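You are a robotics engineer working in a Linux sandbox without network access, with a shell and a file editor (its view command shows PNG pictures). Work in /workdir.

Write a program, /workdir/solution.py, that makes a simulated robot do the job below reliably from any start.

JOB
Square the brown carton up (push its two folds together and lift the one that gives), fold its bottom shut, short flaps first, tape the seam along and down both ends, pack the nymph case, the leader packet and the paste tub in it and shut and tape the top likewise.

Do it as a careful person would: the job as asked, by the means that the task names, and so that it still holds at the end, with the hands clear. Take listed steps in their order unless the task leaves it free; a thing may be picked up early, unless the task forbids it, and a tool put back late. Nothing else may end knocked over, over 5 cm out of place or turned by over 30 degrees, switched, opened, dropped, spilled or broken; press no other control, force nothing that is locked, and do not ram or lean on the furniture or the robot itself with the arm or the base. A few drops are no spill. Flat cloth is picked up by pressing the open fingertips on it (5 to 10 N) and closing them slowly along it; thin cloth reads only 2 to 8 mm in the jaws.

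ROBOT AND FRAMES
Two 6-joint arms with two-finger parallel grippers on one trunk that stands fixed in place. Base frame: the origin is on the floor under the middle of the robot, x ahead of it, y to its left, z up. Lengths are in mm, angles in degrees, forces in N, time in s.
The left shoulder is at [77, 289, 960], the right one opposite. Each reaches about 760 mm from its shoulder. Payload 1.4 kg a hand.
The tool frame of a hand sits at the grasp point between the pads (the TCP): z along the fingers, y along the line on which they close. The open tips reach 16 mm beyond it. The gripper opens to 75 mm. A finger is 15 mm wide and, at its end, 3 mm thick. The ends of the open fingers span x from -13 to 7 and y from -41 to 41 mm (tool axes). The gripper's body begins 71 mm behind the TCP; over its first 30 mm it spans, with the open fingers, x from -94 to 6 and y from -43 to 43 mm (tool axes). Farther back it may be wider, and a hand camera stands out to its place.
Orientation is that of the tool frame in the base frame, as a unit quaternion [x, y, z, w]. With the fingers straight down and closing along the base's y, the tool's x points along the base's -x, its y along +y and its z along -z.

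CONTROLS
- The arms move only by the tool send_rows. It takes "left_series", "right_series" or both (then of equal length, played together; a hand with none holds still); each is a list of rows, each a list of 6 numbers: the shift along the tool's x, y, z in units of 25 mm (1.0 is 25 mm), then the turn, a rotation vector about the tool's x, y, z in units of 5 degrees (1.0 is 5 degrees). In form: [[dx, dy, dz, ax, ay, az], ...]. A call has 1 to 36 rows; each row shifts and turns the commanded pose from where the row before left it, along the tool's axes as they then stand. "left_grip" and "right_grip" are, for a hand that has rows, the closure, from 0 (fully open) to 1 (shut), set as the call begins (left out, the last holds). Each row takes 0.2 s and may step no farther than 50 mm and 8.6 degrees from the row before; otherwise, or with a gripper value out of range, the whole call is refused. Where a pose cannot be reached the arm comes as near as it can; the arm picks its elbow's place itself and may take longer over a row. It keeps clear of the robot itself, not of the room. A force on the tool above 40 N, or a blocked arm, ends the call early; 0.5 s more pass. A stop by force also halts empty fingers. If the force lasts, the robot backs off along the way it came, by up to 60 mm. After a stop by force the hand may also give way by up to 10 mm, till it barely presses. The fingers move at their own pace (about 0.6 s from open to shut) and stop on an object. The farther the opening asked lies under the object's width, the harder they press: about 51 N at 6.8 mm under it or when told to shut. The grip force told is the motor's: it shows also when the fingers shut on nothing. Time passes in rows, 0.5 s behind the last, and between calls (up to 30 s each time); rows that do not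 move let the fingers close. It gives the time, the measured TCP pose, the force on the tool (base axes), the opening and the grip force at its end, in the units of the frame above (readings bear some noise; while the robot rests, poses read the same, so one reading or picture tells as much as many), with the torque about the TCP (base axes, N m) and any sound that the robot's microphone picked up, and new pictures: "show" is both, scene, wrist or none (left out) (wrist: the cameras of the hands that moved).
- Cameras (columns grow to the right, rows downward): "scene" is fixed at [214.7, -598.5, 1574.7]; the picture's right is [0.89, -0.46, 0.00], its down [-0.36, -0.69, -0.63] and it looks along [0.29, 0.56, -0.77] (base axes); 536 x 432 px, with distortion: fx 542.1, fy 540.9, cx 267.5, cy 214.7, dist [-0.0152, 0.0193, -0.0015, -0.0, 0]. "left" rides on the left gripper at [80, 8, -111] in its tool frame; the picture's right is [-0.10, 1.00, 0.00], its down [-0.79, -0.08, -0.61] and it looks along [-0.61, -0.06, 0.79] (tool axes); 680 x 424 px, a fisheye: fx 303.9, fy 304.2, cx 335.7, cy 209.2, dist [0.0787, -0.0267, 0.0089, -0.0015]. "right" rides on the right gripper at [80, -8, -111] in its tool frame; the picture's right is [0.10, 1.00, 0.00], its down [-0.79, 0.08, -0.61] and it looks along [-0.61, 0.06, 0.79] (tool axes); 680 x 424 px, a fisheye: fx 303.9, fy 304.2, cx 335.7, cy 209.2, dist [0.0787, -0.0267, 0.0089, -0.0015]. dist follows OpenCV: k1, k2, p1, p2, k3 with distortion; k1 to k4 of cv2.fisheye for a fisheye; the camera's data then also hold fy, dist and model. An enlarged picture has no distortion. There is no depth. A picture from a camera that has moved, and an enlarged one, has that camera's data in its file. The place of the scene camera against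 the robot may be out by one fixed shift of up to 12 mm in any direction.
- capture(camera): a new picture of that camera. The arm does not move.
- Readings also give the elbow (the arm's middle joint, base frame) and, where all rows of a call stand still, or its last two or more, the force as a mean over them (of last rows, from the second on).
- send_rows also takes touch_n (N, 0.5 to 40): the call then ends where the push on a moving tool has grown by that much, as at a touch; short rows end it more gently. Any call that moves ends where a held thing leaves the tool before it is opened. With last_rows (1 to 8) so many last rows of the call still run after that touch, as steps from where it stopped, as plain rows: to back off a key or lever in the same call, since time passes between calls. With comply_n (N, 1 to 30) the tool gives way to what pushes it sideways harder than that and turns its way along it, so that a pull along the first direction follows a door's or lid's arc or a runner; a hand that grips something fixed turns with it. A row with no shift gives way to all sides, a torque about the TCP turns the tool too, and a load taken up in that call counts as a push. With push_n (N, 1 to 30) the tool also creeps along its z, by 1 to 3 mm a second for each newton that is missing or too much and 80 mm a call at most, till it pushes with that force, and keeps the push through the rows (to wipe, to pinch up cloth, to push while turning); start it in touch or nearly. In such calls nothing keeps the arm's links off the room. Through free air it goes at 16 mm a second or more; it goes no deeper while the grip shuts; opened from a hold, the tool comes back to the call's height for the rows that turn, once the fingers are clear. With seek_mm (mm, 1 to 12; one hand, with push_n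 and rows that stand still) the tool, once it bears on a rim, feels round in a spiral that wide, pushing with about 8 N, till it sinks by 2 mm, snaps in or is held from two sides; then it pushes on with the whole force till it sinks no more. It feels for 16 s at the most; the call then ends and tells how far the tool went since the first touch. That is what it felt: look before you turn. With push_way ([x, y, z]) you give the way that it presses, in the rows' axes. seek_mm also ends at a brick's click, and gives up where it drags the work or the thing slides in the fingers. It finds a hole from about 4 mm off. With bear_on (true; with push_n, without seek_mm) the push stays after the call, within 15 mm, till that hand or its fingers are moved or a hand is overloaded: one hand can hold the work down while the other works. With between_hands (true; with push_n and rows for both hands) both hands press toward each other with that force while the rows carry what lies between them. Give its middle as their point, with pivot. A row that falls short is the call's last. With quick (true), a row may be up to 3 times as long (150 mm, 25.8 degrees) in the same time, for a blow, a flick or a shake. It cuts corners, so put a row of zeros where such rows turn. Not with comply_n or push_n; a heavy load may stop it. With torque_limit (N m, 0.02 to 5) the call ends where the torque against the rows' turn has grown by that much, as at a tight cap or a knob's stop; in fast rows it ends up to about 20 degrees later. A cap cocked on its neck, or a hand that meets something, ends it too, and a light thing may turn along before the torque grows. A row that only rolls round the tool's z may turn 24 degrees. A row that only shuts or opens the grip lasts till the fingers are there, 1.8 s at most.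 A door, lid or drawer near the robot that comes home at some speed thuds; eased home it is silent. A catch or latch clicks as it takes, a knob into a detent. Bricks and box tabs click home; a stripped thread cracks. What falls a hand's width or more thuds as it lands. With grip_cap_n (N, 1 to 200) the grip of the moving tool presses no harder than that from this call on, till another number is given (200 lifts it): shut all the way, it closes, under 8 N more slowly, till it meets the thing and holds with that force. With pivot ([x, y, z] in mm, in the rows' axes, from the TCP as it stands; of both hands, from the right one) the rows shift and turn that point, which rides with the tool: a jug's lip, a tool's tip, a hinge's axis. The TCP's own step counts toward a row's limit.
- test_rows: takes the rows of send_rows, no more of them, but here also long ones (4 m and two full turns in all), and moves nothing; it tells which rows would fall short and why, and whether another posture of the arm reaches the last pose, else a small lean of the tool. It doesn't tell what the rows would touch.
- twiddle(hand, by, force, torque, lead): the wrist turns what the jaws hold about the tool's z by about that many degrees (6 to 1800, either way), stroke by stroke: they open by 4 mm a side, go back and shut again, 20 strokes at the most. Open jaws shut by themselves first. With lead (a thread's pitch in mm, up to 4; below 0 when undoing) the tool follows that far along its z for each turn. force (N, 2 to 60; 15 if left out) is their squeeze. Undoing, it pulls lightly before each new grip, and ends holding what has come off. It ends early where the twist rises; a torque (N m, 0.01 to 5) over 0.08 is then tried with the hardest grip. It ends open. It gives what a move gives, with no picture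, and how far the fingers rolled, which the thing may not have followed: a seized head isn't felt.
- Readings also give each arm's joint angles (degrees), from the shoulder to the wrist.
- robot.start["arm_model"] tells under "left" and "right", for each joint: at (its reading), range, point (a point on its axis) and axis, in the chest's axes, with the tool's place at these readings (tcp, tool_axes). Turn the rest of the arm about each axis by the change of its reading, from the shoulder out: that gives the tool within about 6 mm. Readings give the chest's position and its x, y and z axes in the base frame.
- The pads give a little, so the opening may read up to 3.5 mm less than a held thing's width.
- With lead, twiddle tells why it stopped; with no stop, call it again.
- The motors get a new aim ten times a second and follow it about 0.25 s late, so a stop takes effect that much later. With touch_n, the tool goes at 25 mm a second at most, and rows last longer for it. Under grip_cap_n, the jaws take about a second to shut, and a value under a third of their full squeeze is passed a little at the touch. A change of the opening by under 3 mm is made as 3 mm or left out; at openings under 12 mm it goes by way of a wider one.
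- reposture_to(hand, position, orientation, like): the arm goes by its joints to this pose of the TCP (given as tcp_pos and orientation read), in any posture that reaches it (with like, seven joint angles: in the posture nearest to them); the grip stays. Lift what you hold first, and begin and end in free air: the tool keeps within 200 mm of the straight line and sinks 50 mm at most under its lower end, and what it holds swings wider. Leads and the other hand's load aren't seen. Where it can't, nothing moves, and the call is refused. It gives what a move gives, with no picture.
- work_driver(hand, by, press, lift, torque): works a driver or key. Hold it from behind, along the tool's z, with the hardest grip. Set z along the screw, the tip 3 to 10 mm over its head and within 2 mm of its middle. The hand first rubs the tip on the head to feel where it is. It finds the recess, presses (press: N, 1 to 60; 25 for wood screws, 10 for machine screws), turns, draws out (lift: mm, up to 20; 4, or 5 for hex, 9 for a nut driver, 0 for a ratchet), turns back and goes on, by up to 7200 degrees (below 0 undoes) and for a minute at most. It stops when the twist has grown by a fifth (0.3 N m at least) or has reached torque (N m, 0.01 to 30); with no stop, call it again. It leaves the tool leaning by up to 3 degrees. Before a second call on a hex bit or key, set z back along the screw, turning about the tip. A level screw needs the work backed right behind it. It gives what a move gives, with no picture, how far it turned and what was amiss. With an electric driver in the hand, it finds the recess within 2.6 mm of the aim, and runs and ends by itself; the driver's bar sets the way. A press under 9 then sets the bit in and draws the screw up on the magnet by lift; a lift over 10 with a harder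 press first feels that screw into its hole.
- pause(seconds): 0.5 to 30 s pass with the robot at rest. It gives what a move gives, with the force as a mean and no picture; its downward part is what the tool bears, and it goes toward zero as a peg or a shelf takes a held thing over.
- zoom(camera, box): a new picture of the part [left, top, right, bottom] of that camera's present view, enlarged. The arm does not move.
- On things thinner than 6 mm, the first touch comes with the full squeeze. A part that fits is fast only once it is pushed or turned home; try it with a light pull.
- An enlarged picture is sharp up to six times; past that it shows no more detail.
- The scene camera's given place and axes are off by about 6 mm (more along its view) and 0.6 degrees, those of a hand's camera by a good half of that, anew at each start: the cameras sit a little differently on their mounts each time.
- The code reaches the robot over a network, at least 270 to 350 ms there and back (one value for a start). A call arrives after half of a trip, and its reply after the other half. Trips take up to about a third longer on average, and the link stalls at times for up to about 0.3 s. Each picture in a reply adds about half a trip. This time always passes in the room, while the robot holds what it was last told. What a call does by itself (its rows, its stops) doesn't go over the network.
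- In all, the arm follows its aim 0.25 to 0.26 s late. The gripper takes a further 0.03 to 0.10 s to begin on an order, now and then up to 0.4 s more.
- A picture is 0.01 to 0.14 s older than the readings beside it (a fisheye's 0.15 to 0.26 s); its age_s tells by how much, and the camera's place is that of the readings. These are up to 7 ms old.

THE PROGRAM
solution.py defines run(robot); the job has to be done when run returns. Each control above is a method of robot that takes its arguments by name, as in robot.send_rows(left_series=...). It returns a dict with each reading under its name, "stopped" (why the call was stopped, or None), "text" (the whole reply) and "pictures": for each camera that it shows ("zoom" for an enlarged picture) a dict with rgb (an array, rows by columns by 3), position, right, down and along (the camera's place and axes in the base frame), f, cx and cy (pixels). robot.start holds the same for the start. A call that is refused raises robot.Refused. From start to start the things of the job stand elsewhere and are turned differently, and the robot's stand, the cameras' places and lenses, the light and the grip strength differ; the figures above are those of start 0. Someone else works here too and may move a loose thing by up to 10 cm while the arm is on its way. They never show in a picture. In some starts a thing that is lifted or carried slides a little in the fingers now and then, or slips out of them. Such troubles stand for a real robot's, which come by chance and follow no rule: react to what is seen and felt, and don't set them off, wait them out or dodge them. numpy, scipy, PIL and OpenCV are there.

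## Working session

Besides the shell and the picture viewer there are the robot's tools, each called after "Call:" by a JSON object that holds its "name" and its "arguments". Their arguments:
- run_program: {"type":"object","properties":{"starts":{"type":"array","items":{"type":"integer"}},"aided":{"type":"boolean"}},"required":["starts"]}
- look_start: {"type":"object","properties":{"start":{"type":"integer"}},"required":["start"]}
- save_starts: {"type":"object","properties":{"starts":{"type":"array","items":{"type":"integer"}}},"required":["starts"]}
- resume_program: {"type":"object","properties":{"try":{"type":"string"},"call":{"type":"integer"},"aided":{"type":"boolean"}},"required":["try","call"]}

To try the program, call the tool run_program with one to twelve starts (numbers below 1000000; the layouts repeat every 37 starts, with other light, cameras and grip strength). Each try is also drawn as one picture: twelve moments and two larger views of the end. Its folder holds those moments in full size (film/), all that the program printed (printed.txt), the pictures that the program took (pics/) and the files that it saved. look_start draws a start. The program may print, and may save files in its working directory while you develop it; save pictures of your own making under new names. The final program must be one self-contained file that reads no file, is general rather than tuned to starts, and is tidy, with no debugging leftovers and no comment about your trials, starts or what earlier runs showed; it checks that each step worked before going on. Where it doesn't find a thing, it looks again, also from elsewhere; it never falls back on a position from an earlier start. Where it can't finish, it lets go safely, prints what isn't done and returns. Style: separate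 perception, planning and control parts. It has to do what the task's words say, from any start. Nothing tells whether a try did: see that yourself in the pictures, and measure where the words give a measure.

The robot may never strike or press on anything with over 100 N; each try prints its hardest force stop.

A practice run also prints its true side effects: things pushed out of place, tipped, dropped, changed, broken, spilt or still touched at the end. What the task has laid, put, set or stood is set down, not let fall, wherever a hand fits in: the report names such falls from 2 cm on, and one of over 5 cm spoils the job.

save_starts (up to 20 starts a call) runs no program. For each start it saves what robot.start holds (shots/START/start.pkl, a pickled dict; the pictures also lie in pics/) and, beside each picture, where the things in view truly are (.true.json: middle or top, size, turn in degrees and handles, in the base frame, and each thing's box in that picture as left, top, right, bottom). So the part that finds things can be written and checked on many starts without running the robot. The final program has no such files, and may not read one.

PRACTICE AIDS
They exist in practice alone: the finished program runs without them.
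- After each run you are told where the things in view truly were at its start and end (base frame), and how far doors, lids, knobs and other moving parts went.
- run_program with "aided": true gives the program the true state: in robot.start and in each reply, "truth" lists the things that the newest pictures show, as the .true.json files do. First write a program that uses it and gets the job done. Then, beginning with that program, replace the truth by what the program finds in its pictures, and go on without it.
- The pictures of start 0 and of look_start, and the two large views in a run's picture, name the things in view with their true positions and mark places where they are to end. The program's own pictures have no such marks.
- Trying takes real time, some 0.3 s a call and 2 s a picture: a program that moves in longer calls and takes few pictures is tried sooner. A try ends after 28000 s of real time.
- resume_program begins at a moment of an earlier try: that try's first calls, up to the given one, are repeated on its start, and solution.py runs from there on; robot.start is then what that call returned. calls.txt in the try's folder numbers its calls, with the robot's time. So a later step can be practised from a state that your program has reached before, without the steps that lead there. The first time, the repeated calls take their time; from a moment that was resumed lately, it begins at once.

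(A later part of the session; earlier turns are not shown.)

View /workdir/runs/098_start186/film.png

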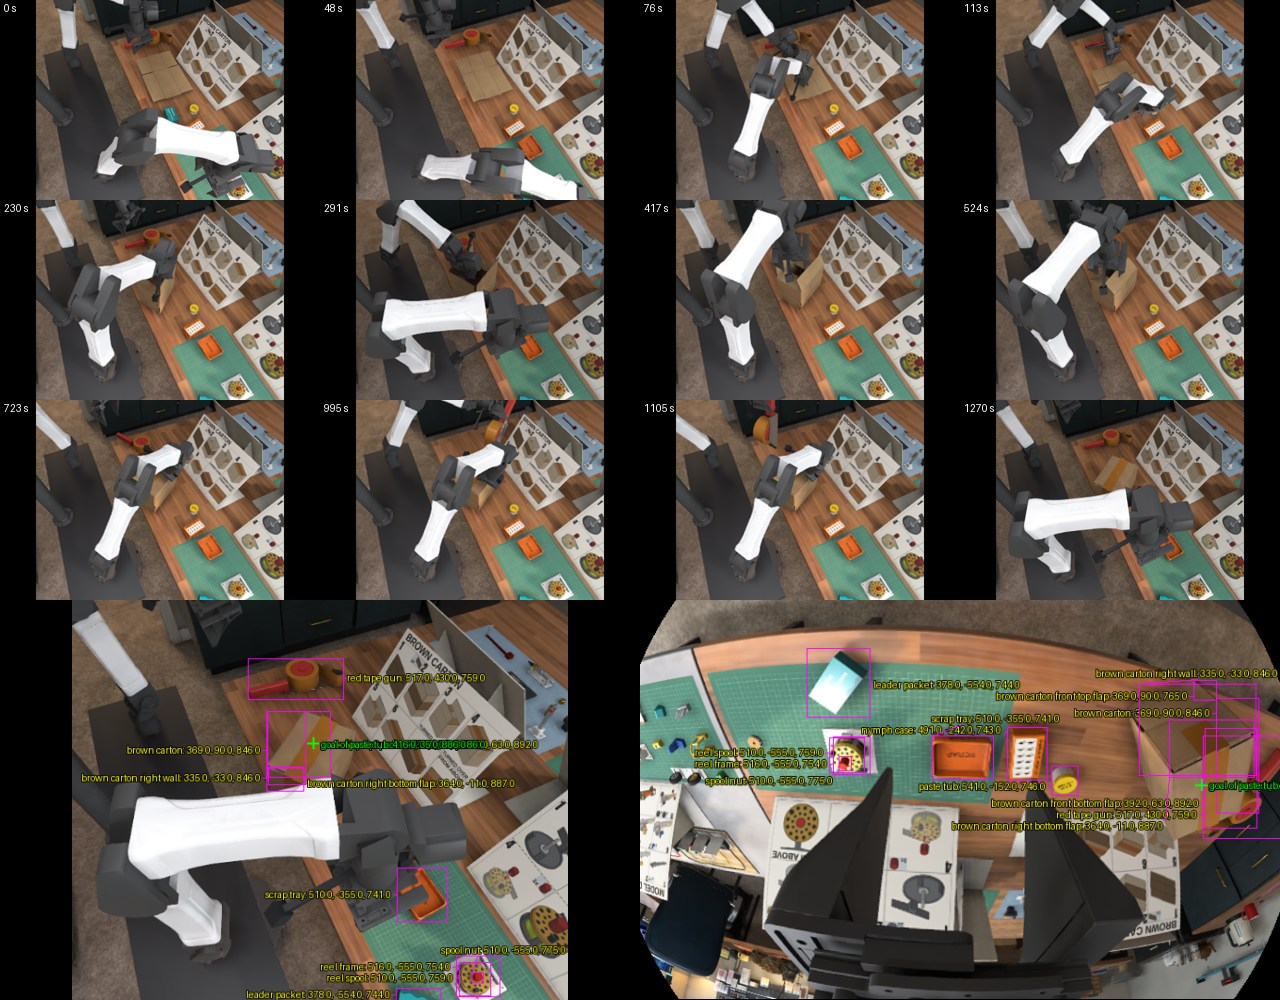

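View /workdir/runs/098_start221/film.png

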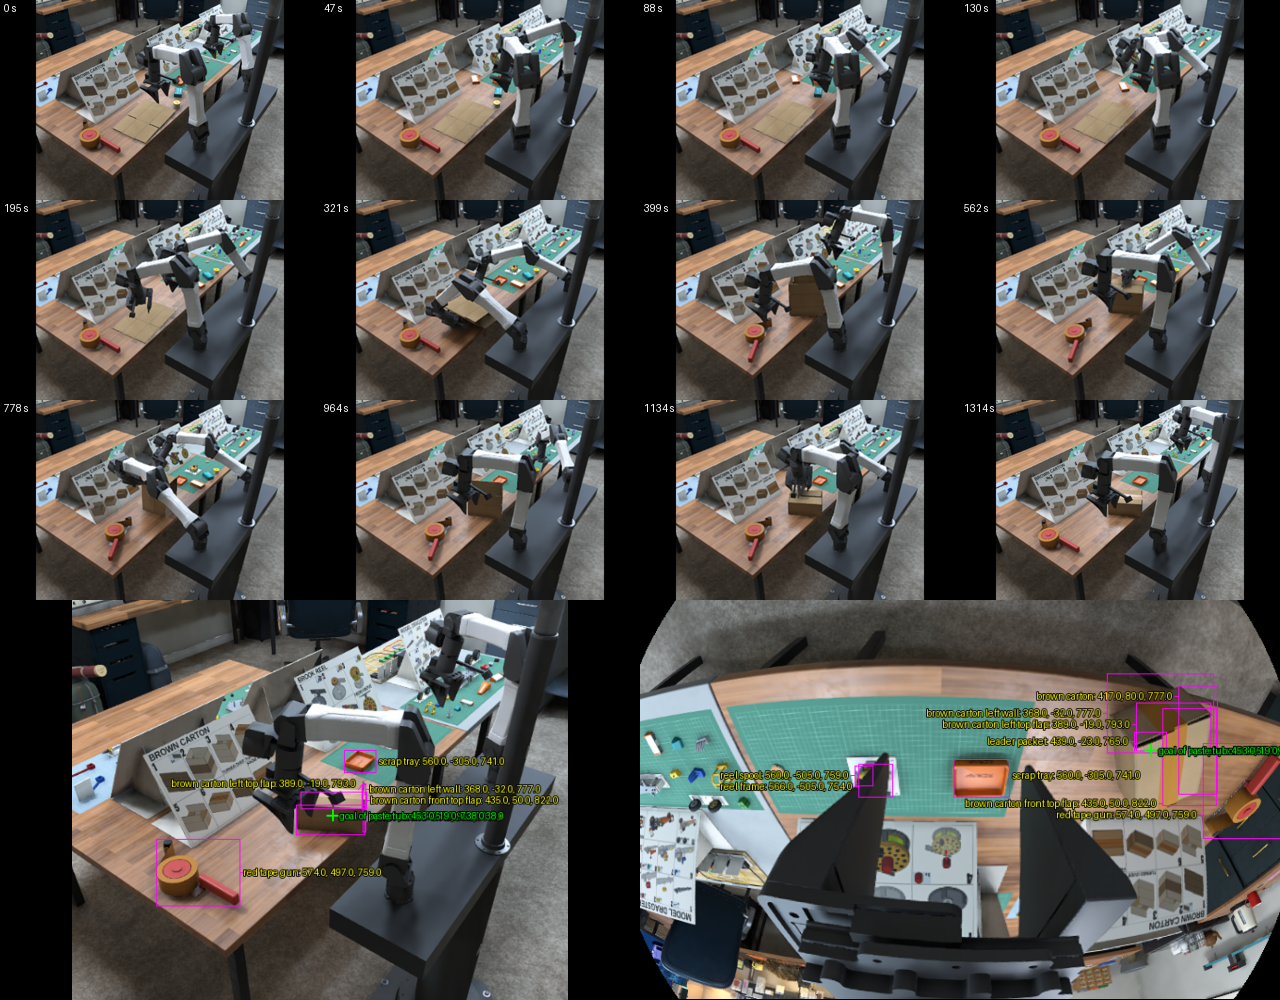

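```bash
cd /workdir && sed -n 1,420p dev/job.py
```

```text
# ---------------------------------------------------------------- control: the steps of the job

SHUT = {h: 1.0 for h in HANDS}


def closure(width):
    return float(np.clip(1 - width / 75, 0, 1))


class Bench:
    """Knows where things are and looks again when they are needed."""

    def __init__(self, rig):
        self.rig = rig
        self.ground = self.flat = self.gun = self.carton = self.spot = None
        self.items, self.views = {}, []

    def watch(self, poses):
        with contextlib.suppress(Stuck):
            self.rig.travel(poses, {h: 0.0 for h in poses})
            for hand in poses:
                self.rig.anchor(hand)
        return [self.rig.view(h) for h in poses]

    def overview(self, stations, hands=HANDS):
        return [view for station in stations for view in self.watch({h: surveying(h, *station) for h in hands})]

    def survey(self):
        views, found = [], dict.fromkeys(LOOKS)
        for stations in OVERVIEWS:
            views += self.overview(stations)
            found = {name: find(views, name, guess) for name, guess in found.items()}
            missing = [name for name, T in found.items() if T is None]
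            if not missing:
                break
        else:
            raise Stuck(f'the {missing[0]} is not to be seen')
        self.ground = Ground(views, found)
        self.flat, self.gun, self.items = found.pop(FLAT), found.pop(GUN), found
        self.spot = work_spot(self.ground.edge, self.ground.back)

    def gun_footprint(self):
        return apply(self.gun, GUN_OUTLINE)[:, :2]

    def see(self, what, finder, target, hands=HANDS):
        """Looks at a place, then from elsewhere, then over the whole table, till the finder gives a result."""
        looks = [(self.watch, poses) for poses in viewpoints(hands, target)]
        for look, *how in looks + [(self.overview, stations, hands) for stations in OVERVIEWS]:
            self.views = look(*how)
            found = finder(self.views)
            if found is not None:
                return found
        raise Stuck(f'the {what} is not to be seen')

    def see_lying(self, name, guess, hands):
        return self.see(name, lambda views: find(views, name, guess), apply(guess, MIDDLE[name]), hands)

    def see_flat(self):
        self.flat = self.see_lying(FLAT, self.flat, HANDS)
        return self.flat

    def see_gun(self):
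        self.gun = self.see_lying(GUN, self.gun, ('left',))
        return self.gun

    def see_item(self, name):
        self.items[name] = self.see_lying(name, self.items[name], ('right',))
        return self.items[name]

    def see_squared(self):
        """Tells whether the flat carton has become a tube."""
        tube = Carton(lying_tube(self.flat))
        found = self.see('carton', lambda views: fit_carton(views, tube) or find(views, FLAT, self.flat), pos(tube.pose) + 30 * Z)
        if isinstance(found, Carton):
            self.flat, self.carton = None, found
        return self.flat is None

    def see_carton(self, *others, **changes):
        """Finds the carton as it should be after these changes, or else in one of the other states."""
        guesses = self.carton._replace(**changes), *others

        def finder(views):
            return next(filter(None, (fit_carton(views, guess) for guess in guesses)), None)

        self.carton = self.see('carton', finder, pos(guesses[0].pose) + 30 * Z)
        return self.carton

    def see_tape(self):
        """The share of the near end, the seam and the far end that shows tape, once the carton has been seen."""
        C = self.carton.pose
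        behind = watching('left', apply(C, (HALF_LONG, 0, 20)), heading(C[:3, 0]) - 125, 55, 260)
        return tape_seen(self.views + self.watch({'left': behind}), self.carton)

    def room(self, points, beside=()):
        """How far these points lie from the table's edge and from all that stands on it but the things named."""
        others = [footprint(A, SIZE[n]) for n, A in self.items.items() if n not in beside]
        if self.flat is not None and 'carton' not in beside:
            others.append(footprint(self.flat, FLAT_SIZE))
        if self.carton is not None:
            others.append(footprint(self.carton.pose, (220, 160)))
        return min([self.ground.room(points)] + [distance(points, other) for other in others])


class Items:
    """Handles the three items with the right hand."""

    def __init__(self, rig, bench):
        self.rig, self.bench = rig, bench
        self.held = None

    def outline(self, name):
        return footprint(self.bench.items[name], SIZE[name])

    def way_in(self, name, beside):
        """The way for dragging an item, which keeps off the mat's edge if it can."""
        def room(points):
            return min(self.bench.room(points, beside), 8 if self.bench.ground.on_mat(points) else 99)

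        return drag_way(name, self.bench.items[name], room)

    def drag_nearer(self, name):
        """Draws an item that is too far to grasp toward the arm, with the fingertips on its top."""
        rig, A = self.rig, self.bench.items[name]
        v = self.way_in(name, [name])
        v /= math.ceil(np.linalg.norm(v) / 150)
        log('drag', name, I(pos(A)), I(v), round(self.bench.room(self.outline(name) + v[:2], [name])))  #DEV
        rig.travel({'right': drag_pose(name, A, v, 60)}, {'right': 1})
        rig.settle({'right': drag_pose(name, A, v, 15)})
        rig.drag({'right': [drag_pose(name, shifted(A, t * v), v) for t in np.linspace(0, 1, 7)]}, 7)
        self.bench.items[name] = shifted(A, v)

    def pick(self, name, offset=0.0):
        """Takes an item; returns the hand's pose in the item's frame."""
        rig, bench, width = self.rig, self.bench, SIZE[name][1]
        A = bench.see_item(name)
        for _ in range(8):
            G = item_grasp(name, A, offset)
            if G is None:
                self.drag_nearer(name)
                A = bench.see_item(name)
                continue
            rig.travel({'right': up(G, 60)}, {'right': 0})
            rig.settle({'right': up(G, 45)}, tries=1)
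            seen = find([rig.view('right')], name, A)
            if seen is None:
                rig.lift('right', 80)
                A = bench.see_item(name)
                continue
            moved, A = gap(A, seen), seen
            bench.items[name] = A
            if moved[0] > 20 or moved[1] > 15 or item_grasp(name, A, offset) is None:
                continue
            G = A @ min(item_grasps(name, offset), key=lambda T: gap(A @ T, G)[1])
            rig.settle({'right': up(G, 22)}, tries=1)
            if not rig.go('right', G, step=10) and abs(rig.grip('right', 1, 25) - width) < 6:
                rig.go('right', up(G, 45), step=15)
                if self.holding(name):
                    self.held = name, A, inv(A) @ G
                    return inv(A) @ G
            rig.grip('right', 0)
            rig.lift('right', 70)
            A = bench.see_item(name)
        raise Stuck(f'the {name} could not be picked up')

    def holding(self, name):
        return abs(self.rig.width('right') - SIZE[name][1]) < 6

    def carry(self, name, *stations):
        """Carries the held item through these poses; tells whether it is still held."""
        for T in stations:
            self.rig.go('right', *by_joints('right', self.rig.aim('right'), T), step=25)
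            if not self.holding(name):
                self.bench.items[name][:2, 3] = tip_of(self.rig.pose('right'))[:2]
                self.held = None
                self.rig.lift('right', 40)
                return False
        return True

    def place_for(self, name, zone, grasp):
        """A place outside the zone for an item, and the room round it."""
        def room(points):
            return min(self.bench.room(points, [name]), distance(points, zone))

        return free_place(name, self.bench.items[name], grasp, room)

    def set_down(self, name, B, grasp):
        rig = self.rig
        if self.carry(name, up(B @ grasp, 45)):
            rig.settle({'right': up(B @ grasp, 15)}, tries=1)
            rig.go('right', up(B @ grasp, -3), step=8)
            self.bench.items[name], self.held = B, None
            rig.grip('right', 0)
            rig.go('right', up(B @ grasp, 45))
            rig.lift('right', 35)

    def put_down(self):
        if self.held:
            self.set_down(*self.held)

    def set_aside(self, name, zone):
        grasp = self.pick(name)
        B, _ = self.place_for(name, zone, grasp)
        log('aside', name, show(self.bench.items[name]), show(B), round(_))  #DEV
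        self.set_down(name, B, grasp)

    def clear(self, zone):
        """Brings all items within reach, but away from where the carton will be handled."""
        bench, items, moved = self.bench, self.bench.items, set()
        for _ in range(22):
            names = sorted(items, key=lambda n: np.linalg.norm(pos(items[n]) - shoulder('right')))
            grasps = {n: item_grasp(n, items[n], STOWAGE[n][0]) for n in names}
            near, far = [n for n in names if grasps[n] is not None], [n for n in names if grasps[n] is None]
            needed = [zone]
            for k, n in enumerate(far):
                v = self.way_in(n, near + far[:k + 1])
                needed += [self.outline(n) + t * v[:2] for t in np.linspace(0, 1, 6)]
            needed = np.vstack(needed)
            blocking = [n for n in near if distance(self.outline(n), needed) < 12]
            if blocking:
                name = blocking[0]
                if self.place_for(name, needed, inv(items[name]) @ grasps[name])[1] < 18:
                    name = next((n for n in near if n != name and n not in moved), name)
                self.set_aside(name, needed)
                moved.add(name)
            elif far:
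                name = far[0]
                bench.see_item(name)
                self.drag_nearer(name)
            else:
                return
            bench.see_item(name)
        raise Stuck('the items could not be brought within reach and out of the way')

    def lower(self, name):
        """Lowers the held item into the carton; tells whether it has come to rest there or has left the fingers."""
        rig, bench = self.rig, self.bench
        depth = STOWAGE[name][3] + SIZE[name][2] - GRIP_DEPTH
        rig.settle({'right': stowing_pose(name, bench.carton.pose, 150)}, tries=1, step=15)
        bench.carton = follow_carton(rig.view('right'), bench.carton)[0] or bench.carton
        C = bench.carton.pose
        if not rig.go('right', *[stowing_pose(name, C, z) for z in (150, 110, 66)], step=15, touch_n=14):
            rig.settle({'right': stowing_pose(name, C, 66)})
            if not rig.go('right', *[stowing_pose(name, C, z) for z in (30, depth + 10)], step=10, touch_n=14):
                rig.touch('right', -16 * Z, 5)
        return rig.tip('right', C)[2] < depth + 30 or not self.holding(name)

    def leave_inside(self, name):
        """Lets go and withdraws upward; tells whether the item lies in the carton."""
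        rig, carton, set_down = self.rig, self.bench.carton, self.holding(name)
        tip, self.held = rig.tip('right', carton.pose), None
        log('stowed', name, I(tip), set_down)  #DEV
        if np.linalg.norm(tip[:2]) > 150:
            return False
        rig.grip('right', closure(SIZE[name][1] + 10))
        rig.go('right', *[stowing_pose(name, carton.pose, z) for z in (30, 100, 150) if z > min(tip[2], 140)], step=20)
        return set_down or lies_inside(rig.view('right'), carton, name)

    def stow(self, name):
        """Lays an item on the carton's middle strip, which the short flaps leave free."""
        rig, bench, packed = self.rig, self.bench, False
        for _ in range(4):
            C = bench.carton.pose
            rig.travel({'left': parked('left')})
            grasp = self.pick(name, STOWAGE[name][0])
            over = stowing_pose(name, C, 150)
            beside = [reachable('right', tip_at(vec(C[0, 3] + 5, C[1, 3] - 195, z), rig.aim('right')[:3, :3]))
                      for z in (TABLE + 75, tip_of(over)[2])]
            if not self.carry(name, *beside, over) or any(self.lower(name) for _ in range(3)):
                packed = self.leave_inside(name)
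            elif self.carry(name, over, *beside[::-1]):
                self.set_down(name, bench.items[name], grasp)
            if not packed:
                rig.lift('right', max(0.0, over[2, 3] - rig.aim('right')[2, 3]))
            bench.see_carton()
            if packed:
                del bench.items[name]
                return
        raise Stuck(f'the {name} could not be packed')


class Gun:
    """Handles the tape gun with the left hand."""

    def __init__(self, rig, bench):
        self.rig, self.bench = rig, bench
        self.home = self.ready = self.frame = None
        self.in_hand = self.blind = False
        self.free_trim, self.tilt = np.eye(4), 0.0
        self.bias, self.slip, self.laid = np.zeros(4), np.zeros(3), np.zeros(3, bool)

    def take(self, grasp):
        """Grips the gun where it was last seen; tells whether that worked."""
        rig, bench, U = self.rig, self.bench, self.bench.gun
        rig.travel({'left': up(U @ grasp, 90)}, {'left': 0})
        rig.settle({'left': up(U @ grasp, 60)}, tries=1)
        seen = find([rig.view('left')], GUN, U)
        if seen is not None and gap(seen @ grasp, U @ grasp)[0] < 30:
            bench.gun = U = seen
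            rig.settle({'left': up(U @ grasp, 40)}, tries=1)
            self.free_trim = rig.trim['left']
            self.in_hand = not rig.go('left', U @ grasp, step=15) and 17 < rig.grip('left', 1) < 27
        if not self.in_hand:
            rig.grip('left', 0)
            rig.lift('left', 90)
        return self.in_hand

    def check(self, stopped):
        """Raises if the last move was stopped or has lost the gun."""
        if self.rig.width('left') < 15:
            self.in_hand = False
            self.rig.trim['left'] = self.free_trim
            raise Dropped('the tape gun slipped out of the fingers')
        if stopped:
            raise Stuck('the tape gun was stopped')

    def release(self, U, grasp):
        rig = self.rig
        rig.trim['left'] = self.free_trim
        rig.go('left', up(U @ grasp, -2), step=10)
        rig.grip('left', 0.2)
        self.in_hand, self.bench.gun = False, U
        rig.go('left', up(U @ grasp, 50), reachable('left', up(U @ grasp, 110)))

    def bearing(self, U, grasp):
        return loaded('left', U @ grasp, [(GUN_WEIGHT * Z, apply(U, (-130, 48, 0)))])

    def lay(self, goal):
        """Moves the lying gun to another place on the table."""
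        rig, bench = self.rig, self.bench
        for _ in range(8):
            off = gap(bench.see_gun() @ pose(GUN_MIDDLE), goal @ pose(GUN_MIDDLE))
            if off[0] < 22 and off[1] < 10:
                return
            grasp, way = gun_move(bench.ground.back, bench.gun, goal)
            if grasp is None:
                raise Stuck('the tape gun lies out of reach')
            if self.take(grasp):
                way = gun_way(bench.ground.back, bench.gun, up(way[-1], -12))
                rig.go('left', *[self.bearing(U, grasp) for U in way], step=20, turn=5)
                self.release(up(rig.aim('left') @ inv(grasp), -12) if rig.last['stopped'] else up(way[-1], -12), grasp)
        raise Stuck('the tape gun could not be laid in place')

    def lay_ready(self):
        if self.home is None:
            self.home = self.bench.see_gun()
            self.ready = gun_ready(self.bench.ground.edge, self.bench.ground.back, self.home)
        self.lay(self.ready)

    def carry(self, *stations):
        for T in stations:
            self.check(self.rig.go('left', *by_joints('left', self.rig.aim('left'), T), step=20, turn=6))

    def roller(self, C):
        """Where the readings put the roller on the carton, and the gun's pitch."""
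        U = inv(C) @ self.rig.pose('left') @ inv(TAPING_GRASP)
        return np.r_[pos(U), heading((-U[0, 0], -U[2, 0]))]

    def to(self, C, x, z, pitch, push=(0, 0), step=8.0, pressed=None, within=None):
        """Moves the roller in the seam's plane; what it misses across the push is made up next time."""
        goal, free = vec(x, 0, z, pitch), vec(pressed != 'wall', 1, pressed != 'top', 1)
        for _ in range(1 if within is None else 5):
            aim = goal + self.bias
            self.check(self.rig.go('left', taping_pose(C, aim[:3], aim[3], self.tilt, push), step=step, turn=4))
            missed = goal - self.roller(C)
            if np.abs((1 - free) * missed).max() > 22:
                raise RanOff('the roller has run off the carton')
            self.bias = np.clip(self.bias + 0.6 * free * missed, -35, 35)
            if pressed == 'top':
                self.bias[2] += np.clip(self.rig.last['left_force'][2] + push[1] + 2, -4, 8)
            if within is None or np.abs(free * missed)[:3].max() < within:
                return
        if np.abs(free * missed)[:3].max() > 2 * within + 3:
            raise Stuck('the roller is held up')

    def sighted(self, resting=True, in_view=True):
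        """The carton's frame, shifted so that the readings give the roller's true place in it."""
        rig, bench = self.rig, self.bench
        carton, fit = follow_carton(rig.view('right'), bench.carton)
        if carton is None and self.blind:
            raise Stuck('the carton has not stayed in place')
        bench.carton, self.blind = carton or bench.carton, carton is None
        C, U = bench.carton.pose, shifted(rig.true_pose('left') @ inv(TAPING_GRASP), self.slip)
        if resting:
            U[2, 3] = C[2, 3] + SHUT_FACE + ROLLER - 1
        seen = find_roller(fit, U, resting) if carton and in_view else None
        spy_roller(rig, C, U, seen)  #DEV
        seen = pos(U) if seen is None else seen
        self.slip += seen - pos(U)
        self.frame = shifted(C, pos(rig.pose('left') @ inv(TAPING_GRASP)) - seen)
        return self.frame

    def tape(self):
        """Lays one strip up the near end, along the seam and down the far end, and cuts it.

        Notes for each of these three parts whether the tape was heard to run off the roll.
        """
        C = self.bench.carton.pose
        self.bias, self.slip, self.blind = np.zeros(4), vec(0, 0, 3), False
        self.tilt = -C[:3, 0] @ self.rig.misturned('left', taping_pose(C, (-50, 0, ON_TOP), 90))
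        for k, part in enumerate((self.up_near_end, self.along_seam, self.down_far_end)):
            self.laid[k] |= 'rip' in part()
        log('tape', self.laid)  #DEV

    def up_near_end(self):
        rig, C = self.rig, self.bench.carton.pose
        self.carry(self.bearing(up(self.bench.gun, 150), TAPING_GRASP), taping_pose(C, (45, 155, 120), 82))
        self.check(rig.go('left', taping_pose(C, (-95, 105, 115), 88), step=25))
        self.to(C, -85, 100, 84, step=15)
        C = self.sighted(resting=False, in_view=False)
        self.to(C, -80, 80, 82, within=6)
        C = self.sighted(resting=False)
        self.to(C, -130, 76, 80, step=12)
        self.to(C, -130, 40, 80)
        self.to(C, -129, 4, 79, step=12, within=4)
        rig.listen()
        self.to(C, -ON_WALL, 4, 79, (4, 0), 6, 'wall')
        for z in (20, 42):
            self.to(C, -ON_WALL, z, 80, (4, 1.5), 8, 'wall')
        with contextlib.suppress(RanOff):
            self.to(C, -ON_WALL, 56, 82, (1.5, 0), 8, 'wall')
```

```bash
cd /workdir && sed -n 420,900p dev/job.py; cat dev/run.py
```

```text
            self.to(C, -ON_WALL, 56, 82, (1.5, 0), 8, 'wall')
        self.to(C, -110, ON_TOP + 13, 87, within=6)
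        self.to(C, -89, ON_TOP + 11, 92, within=6)
        return rig.listen()

    def along_seam(self):
        C = self.sighted(resting=False)
        for _ in range(3):
            self.to(C, -89, ON_TOP + 11, 92, within=4)
            lifted = self.bias[2]
            self.to(C, -88, ON_TOP, 92, (0, -8), 8, 'top')
            C = self.sighted()
            if abs(self.roller(C)[1]) < 9:
                break
            self.bias[2] = lifted
        self.to(C, -84, ON_TOP, 92, (2.5, -8), 8, 'top')
        self.sighted()
        self.leave_seam()
        for x in (-56, -28):
            self.to(self.sighted(in_view=False), x, ON_TOP, 92, (2.5, -8), 8, 'top')
        for x, pitch, *lead in ((-3, 83, 8, 0), (22, 70, 6, 2), (46, 59, 1, 6), (68, 49, -2, 4)):
            C = self.sighted(in_view=False)
            self.slip += C[:3, :3] @ vec(-2, -1.3, 0)
            self.bias[1:3] += lead
            self.to(C, x, ON_TOP, pitch, (2.5, -7), 8, 'top')
        self.steady()
        with contextlib.suppress(RanOff):
            self.to(self.sighted(), 92, ON_TOP, 40, (2.5, -6), 8, 'top')
            self.to(self.sighted(), 100, ON_TOP, 38, (2.5, -6), 8, 'top', within=9)
        self.bias[2] = lifted
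        return self.rig.listen()

    def down_far_end(self):
        rig, C = self.rig, self.frame
        self.to(C, ON_WALL + 10, ON_TOP + 4, 38, within=7)
        for _ in range(3):
            self.to(C, ON_WALL + 13, 36, 38, within=6)
            rig.listen()
            self.to(C, ON_WALL, 36, 38, (-4, 0), 8, 'wall')
            self.to(C, ON_WALL, 20, 38, (-4, -1), 8, 'wall')
            if 'rip' in rig.heard:
                break
            C = self.sighted(resting=False, in_view=False)
        self.to(C, ON_WALL, 6, 38, (-4, -1), 8, 'wall')
        heard = rig.listen()
        for pitch in (45, 55, 63):
            self.to(C, ON_WALL, 6, pitch, (-4, 0), 8, 'wall')
            if rig.heard.endswith('snap'):
                break
        self.to(C, ON_WALL + 22, 12, pitch)
        self.to(C, ON_WALL + 18, 100, 72, step=20)
        rig.lift('right', 90, step=20)
        return heard

    def leave_seam(self):
        """Once the roller holds the flaps, the right hand makes way, before the tape's sticky side comes near it."""
        C = self.bench.carton.pose
        self.rig.go('right', hold_pose(C, SHUT_FACE + 12, 18), step=12)
        self.rig.go('right', hold_pose(C, SHUT_FACE + 18, -90), step=20)

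    def steady(self):
        """The right hand holds the carton beside the seam, against the push on the far end."""
        C = self.bench.carton.pose
        self.rig.go('right', shifted(steady_pose(C, 25), -50 * C[:3, 1]), steady_pose(C, 18), step=20)
        self.rig.go('right', steady_pose(C, 0, 12), step=10)

    def retreat(self):
        """Takes the right hand and then the roller away from the carton after a stop."""
        rig, C = self.rig, self.bench.carton.pose
        rig.go('right', up(rig.aim('right'), 25), up(shifted(rig.aim('right'), -110 * C[:3, 1]), 40), step=15)
        x, y, z, pitch = self.roller(C)
        if abs(x) < 170 and abs(y) < 90 and z < 110:
            x = np.sign(x) * (ON_WALL + 20) if abs(x) > HALF_LONG else x
            rig.go('left', taping_pose(C, (x, y, z + 12), pitch, self.tilt), taping_pose(C, (x, y, 110), max(pitch, 72), self.tilt), step=12)
        else:
            rig.lift('left', 30)

    def put_down(self):
        if self.in_hand:
            self.carry(*[self.bearing(up(self.ready, height), TAPING_GRASP) for height in (185, 20)])
            self.release(self.ready, TAPING_GRASP)


class Job:
    def __init__(self, robot):
        self.rig = Rig(robot)
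        self.bench = Bench(self.rig)
        self.items = Items(self.rig, self.bench)
        self.gun = Gun(self.rig, self.bench)

    def place(self, z, turned=0.0):
        x, y, yaw = self.bench.spot
        return placed(x, y, z, yaw + turned)

    def flat_place(self):
        y = min(self.bench.gun_footprint()[:, 1].min() - FOLD - 130, 70)
        return placed(min(np.clip(self.bench.spot[0] + 45, 0, 445), self.bench.ground.back - 135), y, TABLE, 0)

    def make_room(self):
        self.bench.survey()
        F, goal = self.bench.flat, self.flat_place()
        swept = [footprint(blend(F, goal, t), FLAT_SIZE) for t in np.linspace(0.3, 1, 8)]
        fingers = footprint(goal @ pose((0, -FOLD - 25, 0)), (90, 60))
        self.items.clear(np.vstack(swept + [fingers, footprint(self.place(TABLE), (310, 240))]))

    def fetch_flat(self):
        """Slides the flat carton to where both hands reach its folds, with its bottom flaps near."""
        rig, goal = self.rig, self.flat_place()
        for _ in range(9):
            F = self.bench.see_flat()
            turn = -heading(F[:3, 0])
            if gap(F, goal)[0] < 18 and abs(turn) < 6:
                return F
            turn = np.clip(turn, -50, 50)
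            end = pose(pos(goal), rot(Z, turn) @ F[:3, :3])
            ahead = np.clip(372 - min(F[0, 3], goal[0, 3]) + 2 * abs(turn), -30, 38)
            at = {h: (F[:3, :3].T @ rot(Z, -turn / 2) @ vec(ahead, 92 * SIDE[h], 0))[:2] for h in HANDS}
            rig.travel({h: up(slide_pose(h, F, at[h]), 70) for h in HANDS}, SHUT)
            rig.settle({h: up(slide_pose(h, F, at[h]), 18) for h in HANDS}, tries=1)
            path = [short_of(self.bench.ground.back, blend(F, end, t), min(1, 3 * t)) for t in np.linspace(0, 1, 7)]
            level = {}
            for h in HANDS:
                first = slide_pose(h, path[0], at[h])
                rig.touch(h, pos(first) - 8 * Z - pos(rig.aim(h)))
                level[h] = np.clip(rig.aim(h)[2, 3] - first[2, 3], -8, 8)
            rig.drag({h: [up(slide_pose(h, P, at[h]), level[h]) for P in path] for h in HANDS}, 5, corrections=2)
            self.bench.flat = path[-1]
        raise Stuck('the flat carton could not be slid into reach')

    def meet_folds(self, F, height):
        """Brings the left fingertips to the foot of their fold and the right ones to the middle of theirs."""
        rig = self.rig

        def beside(clear, z):
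            return {h: fold_pose(h, F, SIDE[h] * (FOLD + clear), z[h]) for h in HANDS}

        rig.travel(beside(16, dict(left=90, right=90)), SHUT)
        rig.settle(beside(16, dict(left=18, right=18)), tries=1)
        level = {}
        for h, lift in (('left', 2.0), ('right', height)):
            rig.touch(h, -35 * Z)
            level[h] = min(rig.tip(h, F)[2], 6) + lift
            rig.nudge(h, 14 * Z)
        rig.move(beside(12, {h: level[h] + 2 for h in HANDS}), step=8)
        for inward in (4, 4, 12):
            steps = {h: Z * (level[h] - rig.tip(h, F)[2]) - inward * SIDE[h] * F[:3, 1] for h in HANDS}
            rig.move({h: shifted(rig.aim(h), steps[h]) for h in HANDS}, step=4)
        return {h: apply(inv(F), tip_of(rig.aim(h)))[1:] + (5 * SIDE[h], 0) for h in HANDS}

    def open_folds(self, F, height):
        """Pushes the two folds together, lifts the right one and leads its wall past upright."""
        rig, tips = self.rig, self.meet_folds(F, height)
        hinge = tips['right'] + (2 * HALF_SHORT, -4)

        def squeeze(hand, force, lift=0.0):
            push = -SIDE[hand] * force * F[:3, 1] - Z * (hand == 'left')
            return pressing(hand, fold_pose(hand, F, *tips[hand] + (0, lift * (hand == 'right'))), push)

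        def span():
            return np.linalg.norm(rig.tip('left', F) - rig.tip('right', F))

        rig.follow({h: [squeeze(h, *p) for p in ((5, 0), (12, 0), (18, 5), (20, 24))] for h in HANDS}, step=4, turn=2)
        held, opened = span(), False
        if held > 2 * FOLD - 35:
            rig.move({'left': squeeze('left', 12), 'right': squeeze('right', 16, 45)}, step=4, turn=2)
            log('folds', round(held), round(span()))  #DEV
            rig.move({'left': squeeze('left', 4), 'right': wall_pose(F, hinge, 45)}, step=4, turn=2)
            rig.go('right', wall_pose(F, hinge, 54), wall_pose(F, hinge, 62), step=8)
            opened = span() < held - 20
            log('folds', round(held), round(span()))  #DEV
        if opened:
            self.crease_corners(F, hinge)
        elif held > 2 * FOLD - 35:
            rig.follow({h: [squeeze(h, 10, 24), squeeze(h, 3, 3)] for h in HANDS}, step=8, turn=3)
        rig.move({h: up(shifted(rig.aim(h), 22 * SIDE[h] * F[:3, 1]), 12) for h in HANDS}, step=12)
        rig.move({h: reachable(h, fold_pose(h, F, SIDE[h] * (FOLD + 25), 190)) for h in HANDS})
        if opened and F[1, 3] < 50:
            ends = ((hinge[0] - 90, 170), (hinge[0] - 90, 50), (-40 - F[1, 3], 50), (-65 - F[1, 3], 60), (-80 - F[1, 3], 190))
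            rig.go('right', *[fold_pose('right', F, y, z) for y, z in ends], step=15)
        return opened

    def crease_corners(self, F, hinge):
        """Holds the walls well past upright, twice, so that they spring back to square."""
        for _ in range(2):
            self.rig.go('right', *[wall_pose(F, hinge, a) for a in np.linspace(65, 118, 11)])
            self.rig.wait(30)
            snap(self.rig, 'max')  #DEV
            self.rig.go('right', *[fold_pose('right', F, hinge[0] + y, z) for y, z in ((55, 170), (-90, 175), (-90, 120))], step=15)
            snap(self.rig, 'rest')  #DEV

    def square(self):
        for height in (8.0, 6.5, 9.5, 7.5, 5.0, 11.0, 8.5):
            if self.open_folds(self.fetch_flat(), height) and self.bench.see_squared():
                return
        raise Stuck('the carton did not square up')

    def let_go(self):
        """The right hand leaves the long flap that it pinches."""
        rig = self.rig
        rig.grip('right', 0.5)
        rig.go('right', backed(rig.aim('right'), 70), up(backed(rig.aim('right'), 70), 40))

    def raise_tube(self):
        """Stands the tube on its top flaps, turned ahead by as much as the folding turns it back."""
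        rig, bench = self.rig, self.bench
        L, C = bench.carton.pose @ pose((bench.carton.offset(), 0, 0)), shifted(self.place(ON_FLAPS, 12), vec(-8, -20, 0))
        rig.travel({'right': up(L @ FLAP_ENTRY, 55)}, {'right': 0.1})
        rig.settle({'right': up(L @ FLAP_ENTRY, 20)}, tries=1)
        rig.go('right', L @ FLAP_ENTRY, L @ upper_flap_grasp(25), step=12, turn=5)
        rig.grip('right', 1)
        log('pinch', rig.width('right'))  #DEV
        lifted = shifted(L, vec(0, 10, 50))
        path = [blend(lifted, up(C, 25), t) @ upper_flap_grasp(25 - 25 * t) for t in np.linspace(0, 1, 8)]
        states = [bench.carton, Carton(C @ pose((15, 0, 0)), 12.0)]
        if rig.pinching('right'):
            rig.go('right', path[0], step=10)
            rig.go('right', *path, step=20, turn=5)
        if rig.pinching('right'):
            rig.settle({'right': up(C, 18) @ upper_flap_grasp(0)}, tries=1)
            rig.go('right', C @ upper_flap_grasp(0), step=8)
            states.reverse()
        self.let_go()
        bench.carton = states[0]
        bench.see_carton(states[1])

    def stand_up(self):
        for _ in range(4):
            self.raise_tube()
            if self.bench.carton.standing():
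                return
        raise Stuck('the carton could not be stood up')

    def align(self, within=(13, 3.5)):
        """Slides the carton back to the work spot between both hands, if it has wandered off."""
        rig, bench = self.rig, self.bench

        def clamp(C, *how):
            return {h: sliding_pose(h, C, *how) for h in HANDS}

        for _ in range(3):
            C = bench.carton.pose
            goal = self.place(C[2, 3])
            if gap(C, goal)[0] < within[0] and gap(C, goal)[1] < within[1]:
                return
            rig.travel(clamp(C, 0, 45, 110), SHUT)
            rig.settle(clamp(C, 0, 18), tries=1, step=20)
            rig.move(clamp(C), step=6)
            rig.follow({h: [clamp(blend(C, goal, t), 8)[h] for t in np.linspace(0, 1, 4)] for h in HANDS}, step=8, turn=3)
            left, right = (rig.tip(h, goal) for h in HANDS)
            missed = placed((left[0] + right[0]) / 2 + 15, (left[1] + right[1]) / 2, 0, heading(left - right) - 90)
            rig.move(clamp(goal @ inv(missed), 8), step=6, turn=3)
            rig.follow({h: [clamp(goal, 0, 22)[h], clamp(goal, 0, 50, 120)[h]] for h in HANDS}, step=15)
            bench.see_carton(pose=goal)

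    def splay(self):
        """Bends the long flaps outward, so that the short ones pass between them."""
        rig, C = self.rig, self.bench.carton.pose

        def tips(y, z):
            return {h: splay_pose(h, C, y, z) for h in HANDS}

        rig.travel(tips(52, 150), SHUT)
        rig.settle(tips(52, 135), tries=1)
        for y, z, step in ((52, 96, 12), (84, 96, 6), (58, 100, 10), (58, 160, 30)):
            rig.move(tips(y, z), step=step)
        self.bench.see_carton()

    def start_shorts(self):
        """Bends the short flaps in one by one from above, as a squeeze would collapse the loose tube."""
        rig, bench = self.rig, self.bench
        for k, end in enumerate((1, -1)):
            for _ in range(4):
                carton = bench.carton
                first = min(carton.shorts[k], 0)
                if carton.shorts[k] > 22:
                    break
                rig.travel({'left': starting_pose(carton, end, first, lift=45, inward=-12), 'right': parked('right')}, SHUT)
                rig.settle({'left': starting_pose(carton, end, first, lift=22, inward=-12)}, tries=1)
                presses = zip((first + 5, 12, 20, 30, 45, 60, 72), (3, 5, 6, 6, 6, 6, 6))
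                if not rig.go('left', *[starting_pose(carton, end, a, f, inward=5) for a, f in presses], step=4, touch_n=22):
                    rig.wait(5)
                    rig.go('left', *[starting_pose(carton, end, a) for a in (60, 45, 30)], step=15)
                rig.go('left', starting_pose(carton, end, 25, lift=50), step=15)
                squared = carton.pose @ pose(R=rot(Z, -0.6 * carton.shear))
                bench.see_carton(pose=squared, shear=2.0, shorts=tuple(np.where(np.arange(2) == k, 38, carton.shorts)))
            else:
                raise Stuck('a short flap does not bend in')

    def fold_shorts(self):
        """Folds both short flaps far past level, so that they spring back no farther than level."""
        rig, bench = self.rig, self.bench
        for _ in range(5):
            if min(bench.carton.shorts) > 85:
                return
            self.align((28, 10))
            C, now = bench.carton.pose, dict(zip(HANDS, bench.carton.shorts))
            rig.travel({h: short_pose(h, C, min(now[h], 60) - 22, lift=62) for h in HANDS}, SHUT)
            rig.settle({h: short_pose(h, C, now[h] - 22) for h in HANDS}, tries=1, step=15)
            angles = [*np.arange(min(now.values()) + 5, 141, 15), 150, 160]
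            folds = {h: [short_pose(h, C, max(a, now[h]), np.interp(a, (0, 22, 75, 85, 140, 160), (0, 5.5, 5.5, 4, 4, 6))) for a in angles] for h in HANDS}
            if not rig.follow(folds, step=5):
                rig.wait(20)
                rig.follow({h: [short_pose(h, C, a) for a in (130, 105, 80, 55)] for h in HANDS}, step=15)
            rig.move({h: short_pose(h, C, 55, lift=70) for h in HANDS}, step=20)
            if min(bench.see_carton(shorts=(98.0, 98.0)).shorts) < 40:
                self.splay()
        raise Stuck('the short flaps do not stay down')

    def fold_long(self, side, now):
        """Creases a long flap from above; the left hand keeps the carton from sliding away from the first."""
        rig, C = self.rig, self.bench.carton.pose
        backed_up, now = side < 0 and now < 15, min(now, 0)
        over = long_pose(C, side, now, lift=60 if side > 0 else 35, inward=-12)
        beside = sliding_pose('left', C, 0, 18)
        aside = [reachable('left', shifted(beside, v)) for v in (vec(15, 80, 25), vec(30, 170, 130))]
        rig.travel({'left': aside[1] if backed_up else parked('left'), 'right': over}, SHUT)
        if backed_up:
            rig.go('left', aside[0])
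            rig.settle({'left': beside}, tries=1, step=20)
            rig.go('left', sliding_pose('left', C, 0, 1), step=8)
        rig.settle({'right': long_pose(C, side, now, lift=22, inward=-12)}, tries=1)
        start = ((now + 2, 2), (now / 2 + 5, 4), (12, 6), (20, 8), (30, 8))
        rest = ((45, 8), (60, 8), (75, 8), (90, 8)) if side < 0 else ((45, 8), (60, 11), (72, 12), (82, 12))
        for presses in (start, rest):
            if rig.go('right', *[long_pose(C, side, a, f, inward=5 * (0 < a < (99 if side < 0 else 40))) for a, f in presses], step=8, touch_n=22):
                break
            if backed_up and presses is start:
                rig.go('left', beside, *aside)
        rig.wait(5)
        rig.go('right', reachable('right', long_pose(C, side, 90, lift=85)), step=15)

    def gather_longs(self):
        """Squeezes the long flaps toward each other, as one that leans far outward does not yield to a press from above."""
        rig, C = self.rig, self.bench.carton.pose

        def tips(clear, lift):
            return {h: sliding_pose(h, C, 0, clear, lift) for h in HANDS}

        rig.travel(tips(60, 130), SHUT)
        rig.settle(tips(50, 78), tries=1)
        rig.move(tips(-34, 76), step=6)
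        rig.wait(5)
        rig.follow({h: [tips(20, 78)[h], tips(50, 130)[h]] for h in HANDS}, step=15)
        self.bench.see_carton(longs=(5.0, 5.0))

    def fold_longs(self):
        bench = self.bench
        for _ in range(7):
            left, right = bench.carton.longs
            if min(left, right) >= 38:
                return
            self.align((28, 10))
            if min(left, right) < -10 and max(left, right) < 20:
                self.gather_longs()
                continue
            self.fold_long(*((-1, right) if right < 38 else (1, left)))
            bench.see_carton(longs=(left if right < 38 else 50.0, 50.0))
        raise Stuck('the long flaps do not fold in')

    def hold_longs(self):
        """Holds both long flaps down with the right hand; tells whether they are level."""
        rig, bench, C = self.rig, self.bench, self.bench.carton.pose
        aside = watching('left', pos(C) + 50 * Z, -62, 55, 450)
        rig.travel({'left': aside, 'right': hold_pose(C, 130, 38)}, {'right': 1})
        rig.settle({'right': hold_pose(C, 110, 38)}, tries=1)
        rig.go('right', *[hold_pose(C, *p) for p in ((80, 35, 8), (65, 28, 12), (55, 18, 14), (49, 18, 14))], step=8)
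        held = fit_carton([rig.view(h) for h in HANDS], bench.carton._replace(longs=(90.0, 90.0)))
        bench.carton = held or bench.carton
        return held is not None and held.shut()

    def tape_seam(self):
        """One go at taping."""
        rig, gun = self.rig, self.gun
        gun.lay_ready()
        try:
            if self.hold_longs() and gun.take(TAPING_GRASP):
                gun.tape()
                gun.put_down()
        except Dropped:
            rig.lift('left', 40)
        except Stuck:
            log('! tape', traceback.format_exc()[-400:].replace('\n', ' '))  #DEV
            gun.retreat()
            gun.put_down()
        if rig.tip('right', self.bench.carton.pose)[2] < 100:
            rig.lift('right', 110, step=20)

    def close_end(self):
        self.fold_shorts()
        heard = self.gun.laid = np.zeros(3, bool)
        for _ in range(4):
            self.fold_longs()
            self.align()
            self.tape_seam()
            if self.bench.see_carton(longs=(90.0, 90.0) if heard[1] else (55.0, 55.0)).shut():
                seen = self.bench.see_tape()
                if np.where(np.isnan(seen), heard, seen > np.where(heard, 0.4, 0.75)).all():
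                    return
        raise Stuck('the tape does not hold the seam')

    def close_bottom(self):
        self.start_shorts()
        self.close_end()

    def tip_over(self):
        """Tips the carton onto its far end with both hands."""
        rig, bench = self.rig, self.bench
        self.align((28, 10))
        C, (x, y, _) = bench.carton.pose, bench.spot
        end = placed(min(max(x - 25, 385), bench.ground.back - 181), y, TABLE, 5)

        def clamp(angle, force=0.0, clear=0.0, lift=0.0):
            return {h: up(clamp_pose(h, C, end, angle, force, clear), lift) for h in HANDS}

        rig.travel(clamp(0, 0, 18, 50), SHUT)
        rig.settle(clamp(0, 0, 18), tries=1, step=15)
        rig.move(clamp(0), step=5)
        angles = (0, 5, 10, 15, 22, 30, 38, 45, 52, 60, 66, 72, 78, 84, 90)
        rig.follow({h: [clamp(a, 12)[h] for a in angles] for h in HANDS}, step=8, turn=4)
        rig.move(clamp(90, 0, 18), step=6)
        rig.move({h: reachable(h, T) for h, T in clamp(90, 0, 40, 60).items()})
        lying = end @ pose((LONG_HINGE + FLAP, 0, 103.5), rot(Y, -90))
        bench.see_carton(bench.carton, **Carton(lying, legs=90.0)._asdict())

    def set_upright(self):
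        """Stands the carton from its end onto its bottom, with the left hand on a flap."""
        rig, bench = self.rig, self.bench
        N, C = swung(bench.carton.pose, -22), self.place(ON_BOTTOM)
        grasp = side_flap_grasp(N, C)
        rig.travel({'left': up(N @ backed(grasp, 48), 120), 'right': parked('right')}, {'left': 0.1})
        rig.settle({'left': N @ backed(grasp, 48)}, tries=1)
        rig.settle({'left': N @ grasp}, tries=1, step=12)
        rig.grip('left', 1)
        log('pinch', rig.width('left'))  #DEV
        states = [bench.carton, bench.carton._replace(pose=C)]
        if rig.pinching('left'):
            rig.go('left', *[righting(N, C, t) @ grasp for t in np.linspace(0, 1, 9)], step=15, turn=5)
        if rig.pinching('left'):
            rig.settle({'left': righting(N, C, 1) @ grasp}, tries=1)
            rig.go('left', C @ grasp, step=6)
            states.reverse()
        rig.grip('left', 0.5)
        rig.go('left', backed(rig.aim('left'), 45))
        bench.carton = states[0]
        bench.see_carton(states[1])

    def turn_over(self):
        for _ in range(7):
            if not self.bench.carton.legs:
                self.tip_over()
            elif not self.bench.carton.standing():
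                self.set_upright()
            else:
                return
        raise Stuck('the carton could not be turned over')

    def pack(self):
        self.splay()
        for name in (CASE, PACKET, TUB):
            self.items.stow(name)
        self.align()

    def return_gun(self):
        if self.gun.home is not None:
            self.gun.lay(self.gun.home)

    def withdraw(self):
        """Sets down what is held, lets go and parks both hands."""
        rig = self.rig
        for hand, put_down in (('right', self.items.put_down), ('left', self.gun.put_down)):
            with contextlib.suppress(Stuck):
                put_down()
            rig.grip(hand, 0.1)
            rig.lift(hand, np.clip(TABLE + 260 - rig.aim(hand)[2, 3], 0, 150))
            with contextlib.suppress(Stuck):
                rig.travel({hand: parked(hand)})

    def steps(self):
        return [('make room for the carton', self.make_room),
                ('square the carton up', self.square),
                ('stand it bottom up', self.stand_up),
def attempt(steps):
    """Does the steps in their order; returns the names of those that are not done."""
    for k, (name, step) in enumerate(steps):
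        try:
            step()
        except Exception as trouble:
            print(f'Could not {name}: {trouble}')
            return [name for name, _ in steps[k:]]
    return []


def run(robot):
    job = Job(robot)
    undone = attempt(job.steps())
    if undone:
        attempt([('let go', job.withdraw)])
    undone += attempt([('put the tape gun back', job.return_gun)])
    undone += attempt([('take the hands away', job.withdraw)])
    print('Not done: ' + ', '.join(undone) + '.' if undone else 'The carton is packed, shut and taped at both ends.')
```

```bash
cd /workdir && ls runs/098_start186/pics | grep png | tail -70 | tr '\n' ' '; echo; ls runs/098_start221/pics | grep png | tail -40 | tr '\n' ' '; head -5 runs/098_start186/calls.txt; cat montage.py
```

```text
313_left.png 322_left.png 323_right.png 325_left.png 331_left.png 332_right.png 336_left.png 344_right.png 346_right.png 359_right.png 363_right.png 365_right.png 368_right.png 370_right.png 372_right.png 374_right.png 376_right.png 379_right.png 383_right.png 385_right.png 406_left.png 407_right.png 409_left.png 418_left.png 419_right.png 421_left.png 427_left.png 428_right.png 432_left.png 440_right.png 442_right.png 453_right.png 457_right.png 459_right.png 462_right.png 464_right.png 466_right.png 468_right.png 470_right.png 472_right.png 476_right.png 478_right.png 500_left.png 501_right.png 503_left.png 513_left.png 514_right.png 516_left.png 521_left.png 522_right.png 526_left.png 535_right.png 537_right.png 548_right.png 552_right.png 554_right.png 557_right.png 559_right.png 561_right.png 563_right.png 565_right.png 567_right.png 572_right.png 574_right.png 595_left.png 596_right.png 598_left.png 607_left.png 611_left.png 621_left.png 
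426_right.png 429_right.png 433_right.png 443_right.png 453_left.png 454_right.png 457_right.png 461_right.png 471_right.png 481_left.png 482_right.png 493_left.png 494_right.png 509_left.png 510_right.png 519_left.png 520_right.png 522_left.png 527_left.png 528_right.png 532_left.png 541_right.png 543_right.png 554_right.png 557_right.png 559_right.png 563_right.png 565_right.png 567_right.png 569_right.png 571_right.png 573_right.png 577_right.png 579_right.png 600_left.png 601_right.png 603_left.png 605_left.png 609_left.png 618_left.png 1 4.1 s send_rows
2 4.4 s capture
3 5.1 s capture
4 9.5 s send_rows
5 9.8 s capture
import sys, cv2, numpy as np
def montage(files, out, cols=4, scale=1.0, labels=None):
    ims=[]
    for i,f in enumerate(files):
        im=cv2.imread(f) if isinstance(f,str) else f
        im=cv2.resize(im,None,fx=scale,fy=scale,interpolation=cv2.INTER_AREA if scale<1 else cv2.INTER_CUBIC)
        if labels: cv2.putText(im,str(labels[i]),(3,16),cv2.FONT_HERSHEY_SIMPLEX,0.55,(0,255,255),2)
        ims.append(im)
    h=max(i.shape[0] for i in ims); w=max(i.shape[1] for i in ims)
    rows=(len(ims)+cols-1)//cols
    M=np.zeros((rows*h,cols*w,3),np.uint8)
    for i,im in enumerate(ims):
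        M[(i//cols)*h:(i//cols)*h+im.shape[0],(i%cols)*w:(i%cols)*w+im.shape[1]]=im
    cv2.imwrite(out,M)
if __name__=='__main__':
    out=sys.argv[1]; cols=int(sys.argv[2]); sc=float(sys.argv[3]); fs=sys.argv[4:]
    montage(fs,out,cols,sc,[f.split('/')[-1][:-4] for f in fs])
```

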